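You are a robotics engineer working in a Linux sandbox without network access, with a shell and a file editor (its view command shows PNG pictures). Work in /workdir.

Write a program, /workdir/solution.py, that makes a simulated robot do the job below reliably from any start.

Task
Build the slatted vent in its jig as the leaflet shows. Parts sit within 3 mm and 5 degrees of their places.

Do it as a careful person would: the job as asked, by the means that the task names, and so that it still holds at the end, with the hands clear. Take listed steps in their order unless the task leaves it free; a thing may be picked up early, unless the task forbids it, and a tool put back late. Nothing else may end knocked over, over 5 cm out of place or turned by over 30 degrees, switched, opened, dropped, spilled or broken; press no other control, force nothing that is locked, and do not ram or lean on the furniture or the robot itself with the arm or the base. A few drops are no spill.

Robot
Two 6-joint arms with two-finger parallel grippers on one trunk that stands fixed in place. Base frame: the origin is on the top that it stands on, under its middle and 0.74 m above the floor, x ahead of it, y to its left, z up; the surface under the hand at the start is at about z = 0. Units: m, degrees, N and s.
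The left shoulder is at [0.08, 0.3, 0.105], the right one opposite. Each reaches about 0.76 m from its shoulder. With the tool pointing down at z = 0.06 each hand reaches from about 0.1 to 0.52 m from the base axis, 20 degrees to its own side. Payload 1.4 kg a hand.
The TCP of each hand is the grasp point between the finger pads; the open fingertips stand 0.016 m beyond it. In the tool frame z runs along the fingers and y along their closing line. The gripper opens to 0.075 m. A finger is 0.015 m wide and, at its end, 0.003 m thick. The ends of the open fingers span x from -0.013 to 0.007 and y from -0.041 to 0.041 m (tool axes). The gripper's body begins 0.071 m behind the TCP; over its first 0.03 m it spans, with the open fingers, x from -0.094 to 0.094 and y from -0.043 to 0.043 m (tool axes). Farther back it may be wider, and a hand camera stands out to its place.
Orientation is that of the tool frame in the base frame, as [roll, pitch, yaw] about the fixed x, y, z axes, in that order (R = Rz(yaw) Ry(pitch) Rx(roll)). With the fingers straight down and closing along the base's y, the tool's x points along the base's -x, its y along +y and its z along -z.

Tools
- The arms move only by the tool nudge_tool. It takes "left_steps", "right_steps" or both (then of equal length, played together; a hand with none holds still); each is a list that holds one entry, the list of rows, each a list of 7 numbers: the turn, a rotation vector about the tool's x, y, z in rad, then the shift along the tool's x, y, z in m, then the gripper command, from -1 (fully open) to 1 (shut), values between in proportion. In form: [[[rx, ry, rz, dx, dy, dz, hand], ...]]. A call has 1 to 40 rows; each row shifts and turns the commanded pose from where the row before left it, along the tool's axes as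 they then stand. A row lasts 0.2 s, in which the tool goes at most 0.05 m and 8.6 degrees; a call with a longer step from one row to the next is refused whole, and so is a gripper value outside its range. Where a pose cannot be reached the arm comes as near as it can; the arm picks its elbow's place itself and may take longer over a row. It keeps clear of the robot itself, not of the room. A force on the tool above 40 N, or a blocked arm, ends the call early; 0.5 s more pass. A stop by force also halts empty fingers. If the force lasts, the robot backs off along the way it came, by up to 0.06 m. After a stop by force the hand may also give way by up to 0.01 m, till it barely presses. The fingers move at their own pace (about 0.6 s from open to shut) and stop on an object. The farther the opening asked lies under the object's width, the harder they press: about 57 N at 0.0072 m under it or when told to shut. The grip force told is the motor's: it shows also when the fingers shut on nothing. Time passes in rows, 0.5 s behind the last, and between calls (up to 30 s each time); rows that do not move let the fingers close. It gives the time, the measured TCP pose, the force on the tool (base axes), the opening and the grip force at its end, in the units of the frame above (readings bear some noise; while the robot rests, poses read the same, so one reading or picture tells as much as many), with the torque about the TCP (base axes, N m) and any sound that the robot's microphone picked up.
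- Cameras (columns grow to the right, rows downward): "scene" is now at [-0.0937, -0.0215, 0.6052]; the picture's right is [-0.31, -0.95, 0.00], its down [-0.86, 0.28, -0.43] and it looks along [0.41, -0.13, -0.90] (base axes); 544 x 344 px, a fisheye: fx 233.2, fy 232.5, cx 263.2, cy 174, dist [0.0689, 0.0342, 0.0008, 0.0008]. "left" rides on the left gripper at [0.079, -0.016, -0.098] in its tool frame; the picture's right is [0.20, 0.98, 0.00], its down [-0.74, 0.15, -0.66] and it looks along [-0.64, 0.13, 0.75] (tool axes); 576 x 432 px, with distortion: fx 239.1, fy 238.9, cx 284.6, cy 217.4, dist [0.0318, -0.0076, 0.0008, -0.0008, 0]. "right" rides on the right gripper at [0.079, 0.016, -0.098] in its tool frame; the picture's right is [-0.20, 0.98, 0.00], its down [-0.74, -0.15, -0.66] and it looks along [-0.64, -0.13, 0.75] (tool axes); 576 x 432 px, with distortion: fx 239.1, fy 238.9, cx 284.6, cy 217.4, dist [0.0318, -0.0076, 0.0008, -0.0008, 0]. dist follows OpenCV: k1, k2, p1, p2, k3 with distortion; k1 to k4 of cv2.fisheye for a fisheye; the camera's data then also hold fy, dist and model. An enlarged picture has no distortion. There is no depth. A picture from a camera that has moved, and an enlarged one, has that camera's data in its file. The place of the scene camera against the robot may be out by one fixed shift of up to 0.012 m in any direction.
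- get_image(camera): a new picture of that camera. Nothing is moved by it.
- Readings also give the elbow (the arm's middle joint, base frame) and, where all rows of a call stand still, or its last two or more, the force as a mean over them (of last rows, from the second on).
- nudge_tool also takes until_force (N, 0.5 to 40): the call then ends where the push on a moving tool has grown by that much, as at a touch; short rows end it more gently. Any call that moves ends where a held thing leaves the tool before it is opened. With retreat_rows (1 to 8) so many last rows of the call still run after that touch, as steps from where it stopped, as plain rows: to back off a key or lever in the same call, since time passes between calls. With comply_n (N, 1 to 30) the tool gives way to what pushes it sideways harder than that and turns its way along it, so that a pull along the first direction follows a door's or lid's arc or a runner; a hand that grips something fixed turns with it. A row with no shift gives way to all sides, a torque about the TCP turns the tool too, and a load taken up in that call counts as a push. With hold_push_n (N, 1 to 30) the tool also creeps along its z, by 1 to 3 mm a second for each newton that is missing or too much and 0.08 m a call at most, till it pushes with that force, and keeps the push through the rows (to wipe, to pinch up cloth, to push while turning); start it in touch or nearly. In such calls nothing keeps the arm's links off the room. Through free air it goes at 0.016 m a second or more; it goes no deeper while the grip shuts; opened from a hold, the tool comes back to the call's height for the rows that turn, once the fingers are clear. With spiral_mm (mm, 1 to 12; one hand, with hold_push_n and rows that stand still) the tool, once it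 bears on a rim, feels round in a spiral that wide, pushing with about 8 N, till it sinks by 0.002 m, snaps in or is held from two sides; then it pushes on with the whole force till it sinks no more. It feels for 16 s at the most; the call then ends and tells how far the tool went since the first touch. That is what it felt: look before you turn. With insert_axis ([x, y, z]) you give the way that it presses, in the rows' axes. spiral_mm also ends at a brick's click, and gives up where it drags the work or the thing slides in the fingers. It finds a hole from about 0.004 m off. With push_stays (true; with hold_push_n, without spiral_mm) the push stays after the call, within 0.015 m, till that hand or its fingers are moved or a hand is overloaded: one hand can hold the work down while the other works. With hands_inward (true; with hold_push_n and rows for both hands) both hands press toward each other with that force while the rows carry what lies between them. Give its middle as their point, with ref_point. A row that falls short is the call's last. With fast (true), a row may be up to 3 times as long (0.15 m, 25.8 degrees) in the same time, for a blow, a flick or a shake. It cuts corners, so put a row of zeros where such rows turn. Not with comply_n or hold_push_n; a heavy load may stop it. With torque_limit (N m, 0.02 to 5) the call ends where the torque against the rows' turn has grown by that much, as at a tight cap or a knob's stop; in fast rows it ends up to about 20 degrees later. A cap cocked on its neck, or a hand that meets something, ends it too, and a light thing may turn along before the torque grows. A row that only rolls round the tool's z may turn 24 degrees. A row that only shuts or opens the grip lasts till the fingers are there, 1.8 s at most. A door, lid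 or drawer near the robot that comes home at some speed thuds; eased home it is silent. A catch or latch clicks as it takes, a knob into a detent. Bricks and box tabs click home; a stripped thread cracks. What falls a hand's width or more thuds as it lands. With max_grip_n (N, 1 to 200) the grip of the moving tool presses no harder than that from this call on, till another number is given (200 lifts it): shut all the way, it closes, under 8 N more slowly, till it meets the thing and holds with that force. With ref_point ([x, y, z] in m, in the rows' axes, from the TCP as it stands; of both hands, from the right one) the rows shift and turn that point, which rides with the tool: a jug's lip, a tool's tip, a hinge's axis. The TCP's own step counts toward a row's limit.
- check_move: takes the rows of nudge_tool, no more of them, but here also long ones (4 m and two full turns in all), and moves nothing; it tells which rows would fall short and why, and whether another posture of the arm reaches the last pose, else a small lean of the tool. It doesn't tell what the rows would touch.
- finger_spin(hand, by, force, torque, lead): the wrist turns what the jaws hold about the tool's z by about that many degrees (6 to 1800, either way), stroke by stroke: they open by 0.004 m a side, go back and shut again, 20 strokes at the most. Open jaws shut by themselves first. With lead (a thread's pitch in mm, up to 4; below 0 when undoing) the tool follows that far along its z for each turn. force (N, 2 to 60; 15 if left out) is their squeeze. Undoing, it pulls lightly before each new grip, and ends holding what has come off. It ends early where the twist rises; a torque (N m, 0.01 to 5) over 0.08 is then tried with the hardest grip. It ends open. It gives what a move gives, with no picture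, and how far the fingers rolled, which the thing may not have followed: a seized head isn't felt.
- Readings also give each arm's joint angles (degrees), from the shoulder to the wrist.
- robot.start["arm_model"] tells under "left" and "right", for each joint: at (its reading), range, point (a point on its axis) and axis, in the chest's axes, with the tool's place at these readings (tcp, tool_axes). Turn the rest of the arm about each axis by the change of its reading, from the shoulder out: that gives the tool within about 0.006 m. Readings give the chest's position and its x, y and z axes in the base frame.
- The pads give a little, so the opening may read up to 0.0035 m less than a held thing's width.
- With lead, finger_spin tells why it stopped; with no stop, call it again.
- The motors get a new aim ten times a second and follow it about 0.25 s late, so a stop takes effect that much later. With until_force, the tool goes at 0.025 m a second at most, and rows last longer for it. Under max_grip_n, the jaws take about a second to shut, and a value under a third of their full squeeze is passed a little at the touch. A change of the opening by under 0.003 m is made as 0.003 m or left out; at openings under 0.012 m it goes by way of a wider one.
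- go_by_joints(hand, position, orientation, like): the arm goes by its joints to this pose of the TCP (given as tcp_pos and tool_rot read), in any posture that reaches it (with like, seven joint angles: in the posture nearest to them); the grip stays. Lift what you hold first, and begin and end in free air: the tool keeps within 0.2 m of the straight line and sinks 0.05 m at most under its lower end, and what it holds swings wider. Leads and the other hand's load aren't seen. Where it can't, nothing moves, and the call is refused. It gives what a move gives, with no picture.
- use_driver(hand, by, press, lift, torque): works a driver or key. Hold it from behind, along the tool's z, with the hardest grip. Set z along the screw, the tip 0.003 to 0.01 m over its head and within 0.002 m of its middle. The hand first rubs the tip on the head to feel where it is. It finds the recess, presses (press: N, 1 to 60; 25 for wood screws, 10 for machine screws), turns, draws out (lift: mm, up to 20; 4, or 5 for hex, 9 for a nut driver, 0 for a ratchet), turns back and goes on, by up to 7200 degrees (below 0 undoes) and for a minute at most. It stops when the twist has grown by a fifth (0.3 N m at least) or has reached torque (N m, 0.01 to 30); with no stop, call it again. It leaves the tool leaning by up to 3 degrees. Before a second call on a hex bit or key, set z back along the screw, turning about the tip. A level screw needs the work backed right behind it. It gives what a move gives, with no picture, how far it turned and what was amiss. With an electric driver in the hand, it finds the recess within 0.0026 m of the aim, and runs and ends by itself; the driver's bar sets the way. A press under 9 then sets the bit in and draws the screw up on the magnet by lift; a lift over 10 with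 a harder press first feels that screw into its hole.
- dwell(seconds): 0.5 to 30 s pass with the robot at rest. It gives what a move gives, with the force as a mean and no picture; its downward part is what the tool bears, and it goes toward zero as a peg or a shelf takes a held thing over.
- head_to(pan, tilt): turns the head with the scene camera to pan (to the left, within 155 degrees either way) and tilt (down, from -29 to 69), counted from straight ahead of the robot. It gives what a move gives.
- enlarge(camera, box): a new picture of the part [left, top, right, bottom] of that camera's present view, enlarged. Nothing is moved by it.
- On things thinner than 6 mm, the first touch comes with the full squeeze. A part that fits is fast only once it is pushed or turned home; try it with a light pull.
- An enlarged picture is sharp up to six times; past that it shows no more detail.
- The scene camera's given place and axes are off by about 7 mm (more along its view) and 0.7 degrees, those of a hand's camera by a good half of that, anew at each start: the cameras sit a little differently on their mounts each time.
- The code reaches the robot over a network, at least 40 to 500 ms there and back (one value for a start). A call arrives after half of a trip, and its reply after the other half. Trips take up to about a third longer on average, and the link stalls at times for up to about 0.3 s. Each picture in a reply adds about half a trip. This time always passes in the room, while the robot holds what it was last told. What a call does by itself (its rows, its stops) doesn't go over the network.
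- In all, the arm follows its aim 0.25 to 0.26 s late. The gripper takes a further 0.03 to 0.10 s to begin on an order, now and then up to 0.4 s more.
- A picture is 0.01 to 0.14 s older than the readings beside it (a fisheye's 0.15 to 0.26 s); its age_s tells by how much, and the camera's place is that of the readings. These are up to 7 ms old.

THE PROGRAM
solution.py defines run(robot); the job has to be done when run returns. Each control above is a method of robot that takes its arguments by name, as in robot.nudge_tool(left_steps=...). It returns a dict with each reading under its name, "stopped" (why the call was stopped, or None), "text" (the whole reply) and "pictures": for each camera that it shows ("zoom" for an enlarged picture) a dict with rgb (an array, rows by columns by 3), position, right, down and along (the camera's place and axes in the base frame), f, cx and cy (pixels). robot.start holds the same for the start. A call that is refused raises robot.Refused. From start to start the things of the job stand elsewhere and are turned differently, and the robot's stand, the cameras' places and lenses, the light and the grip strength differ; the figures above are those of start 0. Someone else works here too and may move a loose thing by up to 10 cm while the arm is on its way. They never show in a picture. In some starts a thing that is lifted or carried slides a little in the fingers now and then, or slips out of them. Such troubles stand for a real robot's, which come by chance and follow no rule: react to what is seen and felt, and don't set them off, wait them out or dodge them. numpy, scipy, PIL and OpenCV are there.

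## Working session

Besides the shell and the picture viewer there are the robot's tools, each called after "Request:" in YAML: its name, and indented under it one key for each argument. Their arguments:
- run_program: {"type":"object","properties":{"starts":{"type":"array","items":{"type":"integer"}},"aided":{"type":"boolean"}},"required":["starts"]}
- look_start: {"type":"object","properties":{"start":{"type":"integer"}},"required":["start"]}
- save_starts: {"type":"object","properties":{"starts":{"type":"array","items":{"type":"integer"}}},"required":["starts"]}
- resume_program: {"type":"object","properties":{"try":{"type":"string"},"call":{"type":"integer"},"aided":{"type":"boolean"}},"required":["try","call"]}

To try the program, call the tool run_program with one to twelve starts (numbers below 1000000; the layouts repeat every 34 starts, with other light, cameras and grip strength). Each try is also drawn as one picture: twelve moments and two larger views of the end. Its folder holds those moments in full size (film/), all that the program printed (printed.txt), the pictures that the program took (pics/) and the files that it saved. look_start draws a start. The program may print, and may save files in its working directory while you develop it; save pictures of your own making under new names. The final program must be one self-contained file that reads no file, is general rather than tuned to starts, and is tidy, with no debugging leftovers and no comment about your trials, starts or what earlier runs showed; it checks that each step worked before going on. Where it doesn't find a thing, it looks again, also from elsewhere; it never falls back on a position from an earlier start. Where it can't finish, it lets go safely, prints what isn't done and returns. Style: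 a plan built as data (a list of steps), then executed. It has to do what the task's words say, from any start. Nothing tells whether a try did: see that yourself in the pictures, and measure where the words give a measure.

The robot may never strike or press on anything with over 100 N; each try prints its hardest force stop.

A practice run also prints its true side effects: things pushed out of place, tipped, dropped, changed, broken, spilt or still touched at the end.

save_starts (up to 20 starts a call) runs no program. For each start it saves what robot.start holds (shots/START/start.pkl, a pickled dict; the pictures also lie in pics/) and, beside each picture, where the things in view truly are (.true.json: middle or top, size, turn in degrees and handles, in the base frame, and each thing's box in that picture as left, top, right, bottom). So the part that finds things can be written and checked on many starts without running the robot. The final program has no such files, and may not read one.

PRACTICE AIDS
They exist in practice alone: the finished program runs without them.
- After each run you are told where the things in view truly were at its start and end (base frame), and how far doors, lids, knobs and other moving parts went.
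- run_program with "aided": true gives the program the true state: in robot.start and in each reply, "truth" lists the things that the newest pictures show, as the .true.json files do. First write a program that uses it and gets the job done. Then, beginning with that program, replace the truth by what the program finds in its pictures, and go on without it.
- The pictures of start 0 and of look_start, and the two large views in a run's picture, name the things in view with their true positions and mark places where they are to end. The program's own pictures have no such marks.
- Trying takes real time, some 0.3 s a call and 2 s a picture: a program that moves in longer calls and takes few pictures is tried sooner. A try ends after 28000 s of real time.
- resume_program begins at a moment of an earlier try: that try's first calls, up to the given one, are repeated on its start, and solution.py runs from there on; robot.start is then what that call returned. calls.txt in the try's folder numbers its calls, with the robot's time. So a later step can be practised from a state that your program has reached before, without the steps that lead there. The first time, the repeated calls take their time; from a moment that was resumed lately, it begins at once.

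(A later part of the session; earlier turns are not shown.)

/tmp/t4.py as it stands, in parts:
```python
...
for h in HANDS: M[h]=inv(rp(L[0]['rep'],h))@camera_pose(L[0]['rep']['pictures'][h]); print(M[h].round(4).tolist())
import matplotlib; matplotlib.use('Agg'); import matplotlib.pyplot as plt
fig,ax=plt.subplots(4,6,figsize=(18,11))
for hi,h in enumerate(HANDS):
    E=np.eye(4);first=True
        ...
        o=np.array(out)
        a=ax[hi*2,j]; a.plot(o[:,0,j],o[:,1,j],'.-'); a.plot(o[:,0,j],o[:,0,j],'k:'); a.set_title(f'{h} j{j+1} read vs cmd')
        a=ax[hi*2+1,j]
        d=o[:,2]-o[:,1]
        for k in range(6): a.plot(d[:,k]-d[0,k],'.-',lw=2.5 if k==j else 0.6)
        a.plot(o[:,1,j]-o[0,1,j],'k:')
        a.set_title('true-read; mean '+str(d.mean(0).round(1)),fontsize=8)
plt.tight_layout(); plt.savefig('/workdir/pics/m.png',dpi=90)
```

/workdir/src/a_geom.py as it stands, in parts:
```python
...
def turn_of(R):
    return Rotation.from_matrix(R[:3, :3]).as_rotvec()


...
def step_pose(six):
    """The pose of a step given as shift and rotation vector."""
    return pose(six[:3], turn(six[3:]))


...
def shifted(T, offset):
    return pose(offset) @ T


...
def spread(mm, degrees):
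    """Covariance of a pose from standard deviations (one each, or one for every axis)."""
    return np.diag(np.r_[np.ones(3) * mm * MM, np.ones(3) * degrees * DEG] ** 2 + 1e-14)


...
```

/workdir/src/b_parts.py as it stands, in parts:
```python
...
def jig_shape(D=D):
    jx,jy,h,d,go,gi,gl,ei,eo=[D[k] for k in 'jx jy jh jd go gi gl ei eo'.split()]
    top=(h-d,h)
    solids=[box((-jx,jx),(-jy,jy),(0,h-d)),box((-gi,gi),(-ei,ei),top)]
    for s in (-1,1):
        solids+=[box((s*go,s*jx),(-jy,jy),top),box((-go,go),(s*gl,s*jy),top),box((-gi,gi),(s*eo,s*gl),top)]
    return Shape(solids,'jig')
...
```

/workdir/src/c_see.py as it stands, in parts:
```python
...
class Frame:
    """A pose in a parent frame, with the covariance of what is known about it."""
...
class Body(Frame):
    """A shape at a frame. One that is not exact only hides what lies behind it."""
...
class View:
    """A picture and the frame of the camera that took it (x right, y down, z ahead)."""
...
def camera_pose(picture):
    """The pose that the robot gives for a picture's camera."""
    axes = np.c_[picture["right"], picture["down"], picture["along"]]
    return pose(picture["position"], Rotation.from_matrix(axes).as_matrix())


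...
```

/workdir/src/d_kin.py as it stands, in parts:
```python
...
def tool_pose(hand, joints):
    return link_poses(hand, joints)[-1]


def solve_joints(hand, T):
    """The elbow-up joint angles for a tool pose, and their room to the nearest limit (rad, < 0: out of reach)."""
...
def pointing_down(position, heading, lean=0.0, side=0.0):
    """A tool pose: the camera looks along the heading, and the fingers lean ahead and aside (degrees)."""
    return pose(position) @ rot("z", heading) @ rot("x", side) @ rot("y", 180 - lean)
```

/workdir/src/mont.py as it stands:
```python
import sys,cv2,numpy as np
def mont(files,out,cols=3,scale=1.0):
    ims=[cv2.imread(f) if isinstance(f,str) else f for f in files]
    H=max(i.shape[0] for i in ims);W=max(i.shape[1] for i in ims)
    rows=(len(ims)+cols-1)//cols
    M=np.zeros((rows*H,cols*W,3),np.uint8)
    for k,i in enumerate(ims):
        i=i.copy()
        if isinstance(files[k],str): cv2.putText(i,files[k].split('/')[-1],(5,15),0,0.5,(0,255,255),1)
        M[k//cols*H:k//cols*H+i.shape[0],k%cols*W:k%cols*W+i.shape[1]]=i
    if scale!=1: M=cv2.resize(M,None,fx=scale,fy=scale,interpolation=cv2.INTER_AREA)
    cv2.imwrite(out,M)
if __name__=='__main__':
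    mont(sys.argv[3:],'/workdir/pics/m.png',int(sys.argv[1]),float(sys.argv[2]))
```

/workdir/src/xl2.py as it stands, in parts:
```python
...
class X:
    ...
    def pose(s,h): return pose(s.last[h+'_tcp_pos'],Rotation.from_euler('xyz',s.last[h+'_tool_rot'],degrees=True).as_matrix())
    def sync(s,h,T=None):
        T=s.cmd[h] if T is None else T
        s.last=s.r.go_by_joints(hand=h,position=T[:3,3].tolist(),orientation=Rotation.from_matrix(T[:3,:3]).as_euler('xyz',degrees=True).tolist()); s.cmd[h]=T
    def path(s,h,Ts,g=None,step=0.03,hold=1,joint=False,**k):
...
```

View /workdir/pics/m.png

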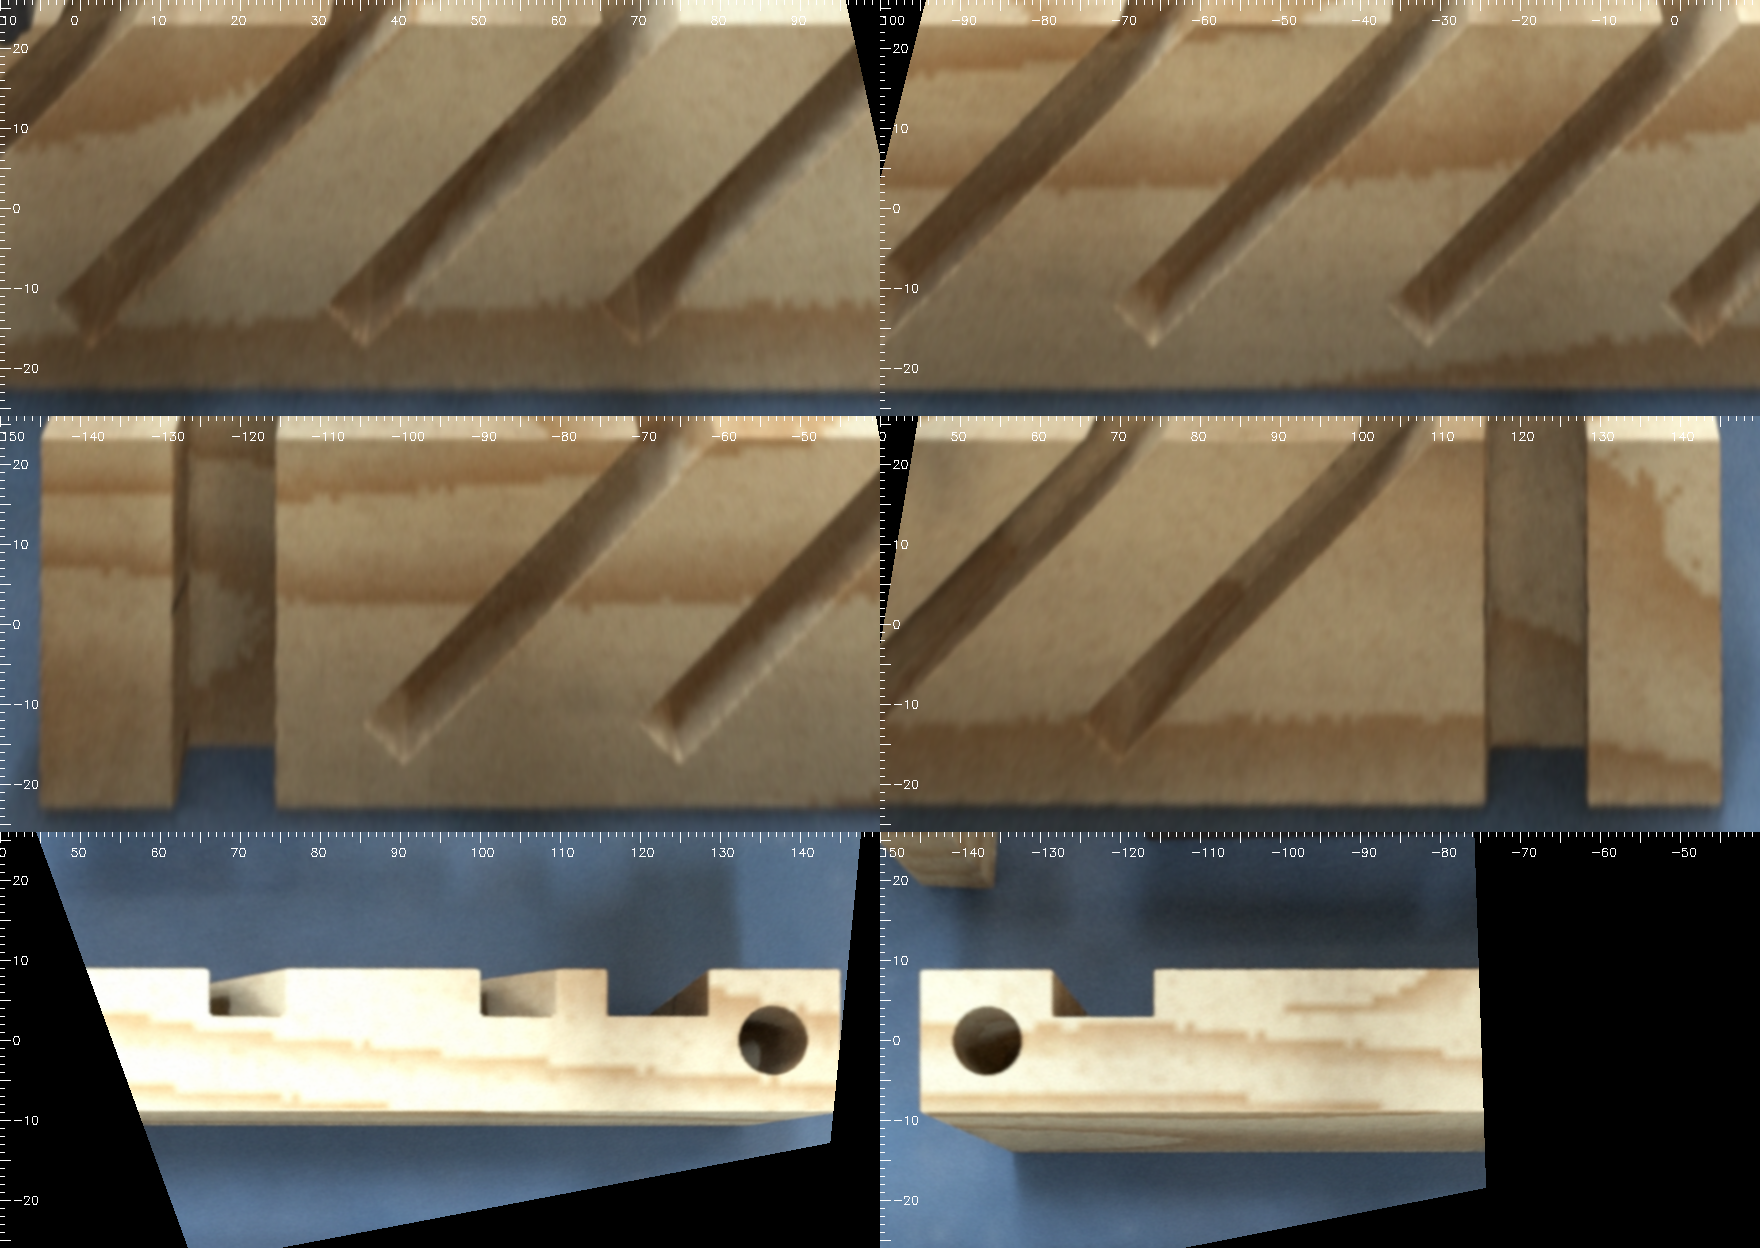

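```bash
cd /workdir; python3 - <<'E'
s=open('/tmp/t4.py').read()
s=s.replace("import matplotlib; matplotlib.use('Agg'); import matplotlib.pyplot as plt\nfig,ax=plt.subplots(4,6,figsize=(18,11))\n","")
s=s[:s.index("        a=ax[hi*2,j]")]+"""        d=o[:,2]-o[:,1]
        F=lambda a:' '.join('%5.2f'%v for v in a)
        print(h,j+1,'mean true-read',d.mean(0),'std',d.std(0))
        print('  cmd ',F(o[:,0,j]-o[-1,0,j]));print('  read',F(o[:,1,j]-o[-1,0,j]));print('  t-r ',F(d[:,j]-d[:,j].mean()))
"""
open('/tmp/t4.py','w').write(s)
E
python3 /tmp/t4.py
```

```text
[[0.2026, -0.7388, -0.6427, 0.0777], [0.9793, 0.1514, 0.1347, -0.0151], [-0.0022, -0.6567, 0.7542, -0.0989], [0.0, 0.0, 0.0, 1.0]]
[[-0.2033, -0.7385, -0.6429, 0.0798], [0.9791, -0.1544, -0.1323, 0.0157], [-0.0016, -0.6563, 0.7545, -0.0981], [0.0, 0.0, 0.0, 1.0]]
left 1 mean true-read [-0.05 -0.09 -0.66  1.29 -1.17  1.93] std [0.14 0.1  0.15 0.09 0.05 0.04]
  cmd   0.30  0.60  0.90  1.20  1.80  1.50  1.20  0.90  0.60  0.30  0.00 -0.30 -0.60 -1.20 -0.90 -0.60 -0.30  0.00  0.30  0.00
  read  0.54  0.73  0.82  0.86  1.63  1.58  1.38  1.30  1.27  0.58  0.40  0.28 -0.07 -0.70 -0.65 -0.46 -0.37 -0.34 -0.02 -0.03
  t-r   0.13  0.00 -0.09 -0.18 -0.20 -0.19  0.02  0.09  0.12  0.20  0.22  0.13  0.17  0.11  0.12 -0.08 -0.15 -0.15 -0.13 -0.14
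left 2 mean true-read [-0.16 -0.01 -0.74  1.34 -1.15  1.94] std [0.03 0.08 0.05 0.04 0.02 0.02]
  cmd   0.30  0.60  0.90  1.20  1.80  1.50  1.20  0.90  0.60  0.30  0.00 -0.30 -0.60 -1.20 -0.90 -0.60 -0.30  0.00  0.30  0.00
  read -0.82 -0.81 -0.78 -0.32 -0.01  0.04  0.06  0.05  0.05  0.01  0.01  0.02 -0.04 -0.10 -0.11 -0.13 -0.08 -0.07 -0.10 -0.09
  t-r  -0.10 -0.06 -0.07 -0.13 -0.12 -0.04 -0.04  0.02 -0.05  0.06  0.03 -0.02  0.16  0.11  0.11  0.07  0.07 -0.02  0.00  0.04
left 3 mean true-read [-0.14  0.08 -0.85  1.39 -1.15  1.92] std [0.05 0.08 0.1  0.05 0.02 0.05]
  cmd   0.30  0.60  0.90  1.20  1.80  1.50  1.20  0.90  0.60  0.30  0.00 -0.30 -0.60 -1.20 -0.90 -0.60 -0.30  0.00  0.30  0.00
  read  0.90  1.00  1.17  1.57  2.13  2.14  2.13  2.10  2.08  1.54  1.54  1.14  0.31  0.27  0.29  0.26  0.27  0.27  0.49  0.48
  t-r   0.08 -0.06  0.05 -0.08 -0.08 -0.19 -0.07 -0.04 -0.03 -0.14 -0.15 -0.07  0.02  0.12  0.09  0.10  0.13  0.10  0.06  0.16
left 4 mean true-read [-0.15  0.1  -0.87  1.37 -1.18  1.88] std [0.06 0.15 0.22 0.11 0.04 0.04]
  cmd   0.50  1.00  1.50  2.00  3.00  2.50  2.00  1.50  1.00  0.50  0.00 -0.50 -1.00 -2.00 -1.50 -1.00 -0.50  0.00  0.50  0.00
  read -0.21  0.21  0.75  1.41  1.88  2.12  2.08  1.92  1.74  1.01  0.85  0.04 -0.03 -1.49 -1.50 -1.44 -1.45 -0.87 -0.31 -0.27
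  t-r  -0.07  0.01  0.02  0.00  0.03 -0.00  0.17  0.33  0.08  0.12 -0.08  0.03 -0.11  0.01 -0.04 -0.08 -0.07 -0.16 -0.11 -0.09
left 5 mean true-read [-0.11  0.02 -0.77  1.35 -1.23  1.91] std [0.06 0.08 0.1  0.07 0.11 0.04]
  cmd   0.50  1.00  1.50  2.00  3.00  2.50  2.00  1.50  1.00  0.50  0.00 -0.50 -1.00 -2.00 -1.50 -1.00 -0.50  0.00  0.50  0.00
  read  0.37  0.48  0.82  1.51  2.16  2.19  2.10  1.96  1.86  1.11  0.73  0.30 -0.20 -0.94 -0.97 -0.86 -0.78 -0.72 -0.03 -0.14
  t-r  -0.01 -0.11 -0.15 -0.10 -0.12 -0.14 -0.06  0.11  0.06  0.12  0.02  0.12  0.19  0.16  0.12  0.06 -0.07 -0.10 -0.11  0.01
left 6 mean true-read [-0.1   0.01 -0.77  1.33 -1.24  1.9 ] std [0.07 0.06 0.09 0.06 0.04 0.06]
  cmd   0.50  1.00  1.50  2.00  3.00  2.50  2.00  1.50  1.00  0.50  0.00 -0.50 -1.00 -2.00 -1.50 -1.00 -0.50  0.00  0.50  0.00
  read  0.29  0.81  0.84  1.62  2.68  2.64  2.59  2.11  1.63  0.99  0.63  0.46 -0.01 -1.05 -1.06 -1.01 -0.97 -0.51  0.02 -0.01
  t-r  -0.03 -0.03 -0.05 -0.01  0.01  0.07  0.07  0.10  0.06  0.08  0.07  0.04  0.01 -0.02 -0.02 -0.10 -0.07 -0.06 -0.07 -0.05
right 1 mean true-read [-0.54  1.08 -0.14  0.67  0.07  3.74] std [0.15 0.07 0.12 0.07 0.05 0.06]
  cmd   0.30  0.60  0.90  1.20  1.80  1.50  1.20  0.90  0.60  0.30  0.00 -0.30 -0.60 -1.20 -0.90 -0.60 -0.30  0.00  0.30  0.00
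  read -0.07  0.55  0.70  0.98  1.44  1.41  1.24  1.13  0.91  0.90  0.42  0.22 -0.15 -0.65 -0.61 -0.44 -0.35 -0.30  0.10  0.04
  t-r  -0.08 -0.14 -0.22 -0.20 -0.19 -0.13  0.05  0.15  0.18  0.18  0.17  0.12  0.15  0.24  0.18  0.02 -0.07 -0.12 -0.19 -0.10
right 2 mean true-read [-0.68  1.16 -0.23  0.71  0.    3.68] std [0.03 0.08 0.06 0.04 0.02 0.02]
  cmd   0.30  0.60  0.90  1.20  1.80  1.50  1.20  0.90  0.60  0.30  0.00 -0.30 -0.60 -1.20 -0.90 -0.60 -0.30  0.00  0.30  0.00
  read -0.89 -0.47 -0.48  0.07  0.45  0.47  0.47  0.46  0.44  0.43  0.35  0.37  0.35  0.01 -0.09 -0.07  0.00 -0.01 -0.02 -0.02
  t-r  -0.11 -0.01 -0.01 -0.05 -0.09 -0.12 -0.06 -0.09 -0.04 -0.02  0.07  0.01  0.04  0.16  0.15  0.10  0.01  0.00  0.00  0.06
right 3 mean true-read [-0.6   1.24 -0.3   0.76 -0.    3.71] std [0.05 0.06 0.1  0.06 0.04 0.07]
  cmd   0.30  0.60  0.90  1.20  1.80  1.50  1.20  0.90  0.60  0.30  0.00 -0.30 -0.60 -1.20 -0.90 -0.60 -0.30  0.00  0.30  0.00
  read  0.61  0.62  0.85  1.36  2.09  2.06  2.03  2.00  1.79  1.48  1.23  0.93  0.52  0.46  0.44  0.43  0.41  0.43  0.47  0.50
  t-r  -0.03 -0.06  0.05 -0.07 -0.21 -0.19 -0.14 -0.13 -0.01  0.08  0.04  0.13  0.14  0.16  0.09  0.06  0.04  0.05 -0.01  0.01
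right 4 mean true-read [-0.56  1.19 -0.25  0.72  0.04  3.77] std [0.07 0.05 0.08 0.06 0.07 0.08]
  cmd   0.50  1.00  1.50  2.00  3.00  2.50  2.00  1.50  1.00  0.50  0.00 -0.50 -1.00 -2.00 -1.50 -1.00 -0.50  0.00  0.50  0.00
  read -0.21  0.22  0.53  1.11  2.29  2.25  2.25  1.86  1.49  0.78  0.47 -0.28 -0.69 -1.70 -1.67 -1.62 -1.05 -1.07 -0.28 -0.29
  t-r  -0.04 -0.07 -0.12 -0.14 -0.01  0.05  0.06  0.06  0.03 -0.04 -0.00 -0.04  0.01  0.08  0.07  0.03  0.01  0.04  0.00  0.03
right 5 mean true-read [-0.62  1.16 -0.2   0.7  -0.04  3.72] std [0.06 0.05 0.08 0.05 0.11 0.06]
  cmd   0.50  1.00  1.50  2.00  3.00  2.50  2.00  1.50  1.00  0.50  0.00 -0.50 -1.00 -2.00 -1.50 -1.00 -0.50  0.00  0.50  0.00
  read  0.34  0.36  0.79  1.32  2.55  2.44  2.35  2.29  1.90  1.19  0.87  0.08 -0.25 -1.24 -1.16 -1.17 -1.00 -0.46 -0.29 -0.27
  t-r  -0.06 -0.10 -0.16 -0.19 -0.19 -0.08  0.01  0.06  0.06  0.05  0.03  0.13  0.12  0.21  0.12  0.13 -0.01 -0.05 -0.01 -0.06
right 6 mean true-read [-0.54  1.15 -0.22  0.72 -0.04  3.77] std [0.05 0.05 0.07 0.06 0.03 0.04]
  cmd   0.50  1.00  1.50  2.00  3.00  2.50  2.00  1.50  1.00  0.50  0.00 -0.50 -1.00 -2.00 -1.50 -1.00 -0.50  0.00  0.50  0.00
  read -0.05  0.30  0.71  1.26  2.53  2.48  2.42  1.89  1.89  1.29  0.74  0.15 -0.45 -1.33 -1.29 -1.26 -0.77 -0.76 -0.07 -0.10
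  t-r  -0.06 -0.02 -0.04 -0.06 -0.02  0.02  0.07  0.03  0.03  0.02  0.03  0.05  0.08  0.03 -0.00 -0.03 -0.03 -0.03 -0.05 -0.02
```

```bash
cd /workdir; cat > solution.py <<'E'
exec(open('/workdir/src/xl2.py').read())
def run(robot):
    x=X(robot); h='left'
    jig=Body('jig',jig_shape(),pose((0.3135,0,0)))
    M=inv(x.pose(h))@camera_pose(robot.start['pictures'][h])
    T0=pointing_down((0.3,0.03,0.09),-80,10)
    x.path(h,[shifted(T0,(0,0,0.02)),T0],joint=True); x.sync(h)
    st={'E':np.eye(4),'first':True}
    def true():
        p=robot.get_image(camera=h)['pictures'][h]
        cam=Frame(camera_pose(p)@st['E'],cov=spread(8,3)); v=View(p,cam)
        Fit([v],[jig],[jig],[cam]).run((30,8,4) if st['first'] else (8,4),search=st['first']); st['first']=False
        st['E']=inv(camera_pose(p))@cam.T
        return camera_pose(p)@inv(M),cam.T@inv(M)
    def J(T,d): return tool_pose(h,solve_joints(h,T)[0]+np.array(d)*DEG)
    A=np.array([0.8,2.0,1.5,1.3,1.3,1.1])
    def ramp(T,a,n): return [J(T,a*(1-i/n)) for i in range(n+1)]
    pats={
     'down20 fast':lambda T:([shifted(T,(0,0,0.02))]*2+[shifted(T,(0,0,0.02-0.005*i)) for i in range(1,5)],2),
     'down20 slow':lambda T:([shifted(T,(0,0,0.02))]*2+[shifted(T,(0,0,0.02-0.002*i)) for i in range(1,11)],2),
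     'jramp':lambda T:([J(T,-A*1.5)]+ramp(T,-A*1.5,6),2),
     'dither12':lambda T:([J(T,A*(-1)**i*(1.3-i/10)) for i in range(12)]+[T],2),
     'dither24':lambda T:([J(T,A*(-1)**i*(1.3-i/22)) for i in range(24)]+[T],2),
     'dither2x':lambda T:([J(T,A*(-1)**(i//2)*(1.1-(i//2)/14)) for i in range(24)]+[T],2),
    }
    rng=np.random.default_rng(0)
    for name,pat in pats.items():
        out=[]
        for i in range(10):
            T=T0@step_pose(rng.uniform(-1,1,6)*np.r_[[1.5*MM]*3,[0.5*DEG]*3])
            Ts,hold=pat(T); x.path(h,Ts,hold=hold,step=0.045)
            a,b=true()
            out.append([np.r_[(U[:3,3]-T[:3,3])*1e3,turn_of(U[:3,:3]@T[:3,:3].T)/DEG] for U in (a,b)]+[(solve_joints(h,a)[0]-solve_joints(h,T)[0])/DEG])
        o=np.array(out)
        print(name,'\n  read mean',o[:,0].mean(0),'std',o[:,0].std(0),'\n  true mean',o[:,1].mean(0),'std',o[:,1].std(0),'\n  joint mean',o[:,2].mean(0),'std',o[:,2].std(0))
E
```

```text
(no output)
```

Request:
run_program:
  starts: [0,1]
  aided: true

```text
start 0: the program ran to its end; ended at 330 s after 132 calls; force stops 0; side effects: none; picture: runs/007_start0/film.png
truly, at the start (base frame, m): near jamb middle [0.288, 0.21, 0.023], turned 179.0 degrees; end board middle [0.436, 0.107, 0.023], turned -4.0 degrees; long facing middle [0.365, 0.322, 0.006], turned 0.0 degrees; short facing middle [0.428, -0.404, 0.006], turned -2.0 degrees; far jamb middle [0.324, 0.273, 0.023], turned -2.0 degrees; end board middle [0.526, 0.012, 0.023], turned -13.0 degrees; long facing middle [0.383, 0.402, 0.006], turned -3.0 degrees; short facing middle [0.525, -0.328, 0.006], turned -163.0 degrees; cedar slat middle [0.288, -0.217, 0.028], turned -90.0 degrees; cedar slat middle [0.288, -0.255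, 0.028], turned -90.0 degrees; cedar slat middle [0.288, -0.293, 0.028], turned -90.0 degrees; cedar slat middle [0.288, -0.331, 0.028], turned -90.0 degrees; cedar slat middle [0.288, -0.369, 0.028], turned -90.0 degrees; cedar slat middle [0.288, -0.407, 0.028], turned -90.0 degrees; dowel middle [0.465, -0.073, 0.022], turned -90.0 degrees; dowel middle [0.465, -0.111, 0.022], turned -90.0 degrees
truly, at the end (base frame, m): near jamb middle [0.288, 0.21, 0.023], turned 179.0 degrees; end board middle [0.436, 0.107, 0.023], turned -4.0 degrees; long facing middle [0.365, 0.322, 0.006], turned 0.0 degrees; short facing middle [0.428, -0.404, 0.006], turned -2.0 degrees; far jamb middle [0.324, 0.273, 0.023], turned -2.0 degrees; end board middle [0.526, 0.012, 0.023], turned -13.0 degrees; long facing middle [0.383, 0.402, 0.006], turned -3.0 degrees; short facing middle [0.525, -0.328, 0.006], turned -163.0 degrees; cedar slat middle [0.288, -0.217, 0.028], turned -90.0 degrees; cedar slat middle [0.288, -0.255, 0.028], turned -90.0 degrees; cedar slat middle [0.288, -0.293, 0.028], turned -90.0 degrees; cedar slat middle [0.288, -0.331, 0.028], turned -90.0 degrees; cedar slat middle [0.288, -0.369, 0.028], turned -90.0 degrees; cedar slat middle [0.288, -0.407, 0.028], turned -90.0 degrees; dowel middle [0.465, -0.035, 0.022], turned -90.0 degrees; dowel middle [0.465, -0.073, 0.022], turned -90.0 degrees
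down20 fast 
  read mean [ 0.66  2.75 -0.96  0.84  0.38  0.34] std [0.56 0.44 2.25 0.29 0.32 0.31] 
  true mean [ 3.55  7.47  2.05  2.23 -0.63 -1.37] std [0.68 0.45 2.32 0.33 0.35 0.35] 
  joint mean [ 0.25  0.5  -0.45  0.82 -0.27 -0.06] std [0.13 0.31 0.23 0.18 0.28 0.24]
down20 slow 
  read mean [0.08 0.82 0.6  0.34 0.19 0.24] std [0.45 1.13 2.11 0.38 0.31 0.31] 
  true mean [ 3.06  5.83  3.7   1.66 -0.82 -1.46] std [0.7  1.03 2.24 0.4  0.35 0.29] 
  joint mean [ 0.07  0.23 -0.44  0.58 -0.1  -0.16] std [0.12 0.26 0.26 0.25 0.31 0.29]
jramp 
  read mean [ 3.24 -5.7   7.4  -1.22 -1.75  0.22] std [0.89 0.41 0.47 0.12 0.13 0.08] 
  true mean [ 5.02 -1.65 10.97  0.12 -2.92 -1.61] std [0.94 0.41 0.46 0.11 0.14 0.1 ] 
  joint mean [-0.43 -0.64 -0.77 -0.7  -0.64 -0.55] std [0.09 0.11 0.17 0.08 0.1  0.08]
dither12 
  read mean [-0.92 -0.26 -3.17  0.36  0.35  0.03] std [0.41 0.83 1.31 0.22 0.17 0.04] 
  true mean [ 1.66  4.36 -0.2   1.65 -0.66 -1.77] std [0.48 0.71 1.3  0.23 0.16 0.05] 
  joint mean [-0.12  0.44  0.13 -0.08  0.01 -0.16] std [0.06 0.14 0.21 0.14 0.04 0.05]
dither24 
  read mean [-0.28 -0.94 -2.53  0.33  0.26  0.04] std [0.28 0.58 0.75 0.11 0.09 0.09] 
  true mean [ 2.33  3.72  0.52  1.62 -0.73 -1.75] std [0.26 0.47 0.89 0.12 0.09 0.07] 
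  joint mean [-0.13  0.56 -0.19  0.03 -0.04 -0.17] std [0.08 0.12 0.12 0.09 0.06 0.06]
dither2x 
  read mean [ 0.13 -1.09 -3.43  0.32  0.28  0.06] std [0.76 0.71 0.63 0.11 0.14 0.08] 
  true mean [ 2.79  3.6  -0.34  1.64 -0.67 -1.71] std [0.73 0.7  0.63 0.12 0.14 0.07] 
  joint mean [-0.09  0.67 -0.13 -0.13 -0.02 -0.15] std [0.1  0.13 0.25 0.15 0.07 0.09]

start 1: the program ran to its end; ended at 334 s after 132 calls; force stops 0; side effects: none; picture: runs/007_start1/film.png
truly, at the start (base frame, m): near jamb middle [0.328, 0.212, 0.023], turned -3.0 degrees; end board middle [0.444, 0.111, 0.023], turned 162.0 degrees; long facing middle [0.355, 0.315, 0.006], turned 177.0 degrees; short facing middle [0.418, -0.492, 0.006], turned 159.0 degrees; far jamb middle [0.338, 0.264, 0.023], turned 0.0 degrees; end board middle [0.514, 0.005, 0.023], turned -177.0 degrees; long facing middle [0.245, 0.476, 0.006], turned 158.0 degrees; short facing middle [0.551, -0.35, 0.006], turned 162.0 degrees; cedar slat middle [0.288, -0.217, 0.028], turned -90.0 degrees; cedar slat middle [0.288, -0.255, 0.028], turned -90.0 degrees; cedar slat middle [0.288, -0.293, 0.028], turned -90.0 degrees; cedar slat middle [0.288, -0.331, 0.028], turned -90.0 degrees; cedar slat middle [0.288, -0.369, 0.028], turned -90.0 degrees; cedar slat middle [0.288, -0.407, 0.028], turned -90.0 degrees; dowel middle [0.465, -0.035, 0.022], turned -90.0 degrees; dowel middle [0.465, -0.073, 0.022], turned -90.0 degrees
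truly, at the end (base frame, m): near jamb middle [0.328, 0.212, 0.023], turned -3.0 degrees; end board middle [0.444, 0.111, 0.023], turned 162.0 degrees; long facing middle [0.355, 0.315, 0.006], turned 177.0 degrees; short facing middle [0.418, -0.492, 0.006], turned 159.0 degrees; far jamb middle [0.338, 0.264, 0.023], turned 0.0 degrees; end board middle [0.514, 0.005, 0.023], turned -177.0 degrees; long facing middle [0.245, 0.476, 0.006], turned 158.0 degrees; short facing middle [0.551, -0.35, 0.006], turned 162.0 degrees; cedar slat middle [0.288, -0.217, 0.028], turned -90.0 degrees; cedar slat middle [0.288, -0.255, 0.028], turned -90.0 degrees; cedar slat middle [0.288, -0.293, 0.028], turned -90.0 degrees; cedar slat middle [0.288, -0.331, 0.028], turned -90.0 degrees; cedar slat middle [0.288, -0.369, 0.028], turned -90.0 degrees; cedar slat middle [0.288, -0.407, 0.028], turned -90.0 degrees; dowel middle [0.465, -0.035, 0.022], turned -90.0 degrees; dowel middle [0.465, -0.073, 0.022], turned -90.0 degrees
down20 fast 
  read mean [ 0.34 -1.67  0.14  0.65  0.26  0.37] std [0.57 0.71 2.08 0.32 0.31 0.27] 
  true mean [ 0.89  6.88 -0.2   2.82 -0.19 -0.39] std [0.61 1.12 2.22 0.37 0.34 0.27] 
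  joint mean [-0.21  0.97 -1.35  0.99 -0.31 -0.55] std [0.14 0.32 0.24 0.13 0.29 0.24]
down20 slow 
  read mean [ 0.35 -3.25  1.56  0.14  0.12  0.08] std [0.72 1.12 2.19 0.4  0.25 0.43] 
  true mean [ 0.86  4.91  1.27  2.32 -0.33 -0.64] std [0.93 0.79 2.25 0.44 0.3  0.42] 
  joint mean [-0.28  0.76 -1.39  0.79 -0.05 -0.36] std [0.11 0.26 0.35 0.27 0.31 0.42]
jramp 
  read mean [ 4.01 -8.79  7.82 -1.25 -1.74  0.39] std [0.7  0.76 0.68 0.19 0.13 0.09] 
  true mean [ 3.99 -0.95  7.73  0.91 -2.31 -0.43] std [0.67 0.72 0.68 0.21 0.17 0.1 ] 
  joint mean [-0.63 -0.01 -1.72 -0.42 -0.68 -0.92] std [0.1  0.18 0.3  0.28 0.09 0.11]
dither12 
  read mean [-0.14 -3.7  -2.3   0.33  0.19  0.02] std [0.97 1.07 1.39 0.18 0.16 0.1 ] 
  true mean [ 0.69  4.71 -2.67  2.5  -0.23 -0.7 ] std [0.84 1.05 1.42 0.21 0.19 0.1 ] 
  joint mean [-0.41  1.01 -0.85  0.18 -0.13 -0.41] std [0.1  0.18 0.29 0.19 0.07 0.15]
dither24 
  read mean [ 0.62 -4.69 -1.13  0.21  0.05  0.01] std [0.51 0.6  1.3  0.13 0.12 0.1 ] 
  true mean [ 1.16  3.59 -1.41  2.35 -0.42 -0.74] std [0.7  0.67 1.35 0.15 0.13 0.07] 
  joint mean [-0.44  1.09 -1.23  0.29 -0.16 -0.43] std [0.09 0.17 0.24 0.19 0.06 0.11]
dither2x 
  read mean [ 0.61 -4.03 -3.17  0.32  0.21  0.01] std [1.35 1.28 1.37 0.24 0.2  0.11] 
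  true mean [ 1.34  4.31 -3.45  2.48 -0.19 -0.73] std [1.46 1.07 1.4  0.27 0.23 0.08] 
  joint mean [-0.35  1.19 -0.9   0.06 -0.1  -0.35] std [0.16 0.21 0.41 0.21 0.07 0.19]
```

```bash
cd /workdir/runs/006_start0; python3 ../../src/mont.py 3 1 p10z.png p11z.png p12z.png p13z.png p14z.png p15z.png j10z.png p10.png p14.png
```

```text
(no output)
```

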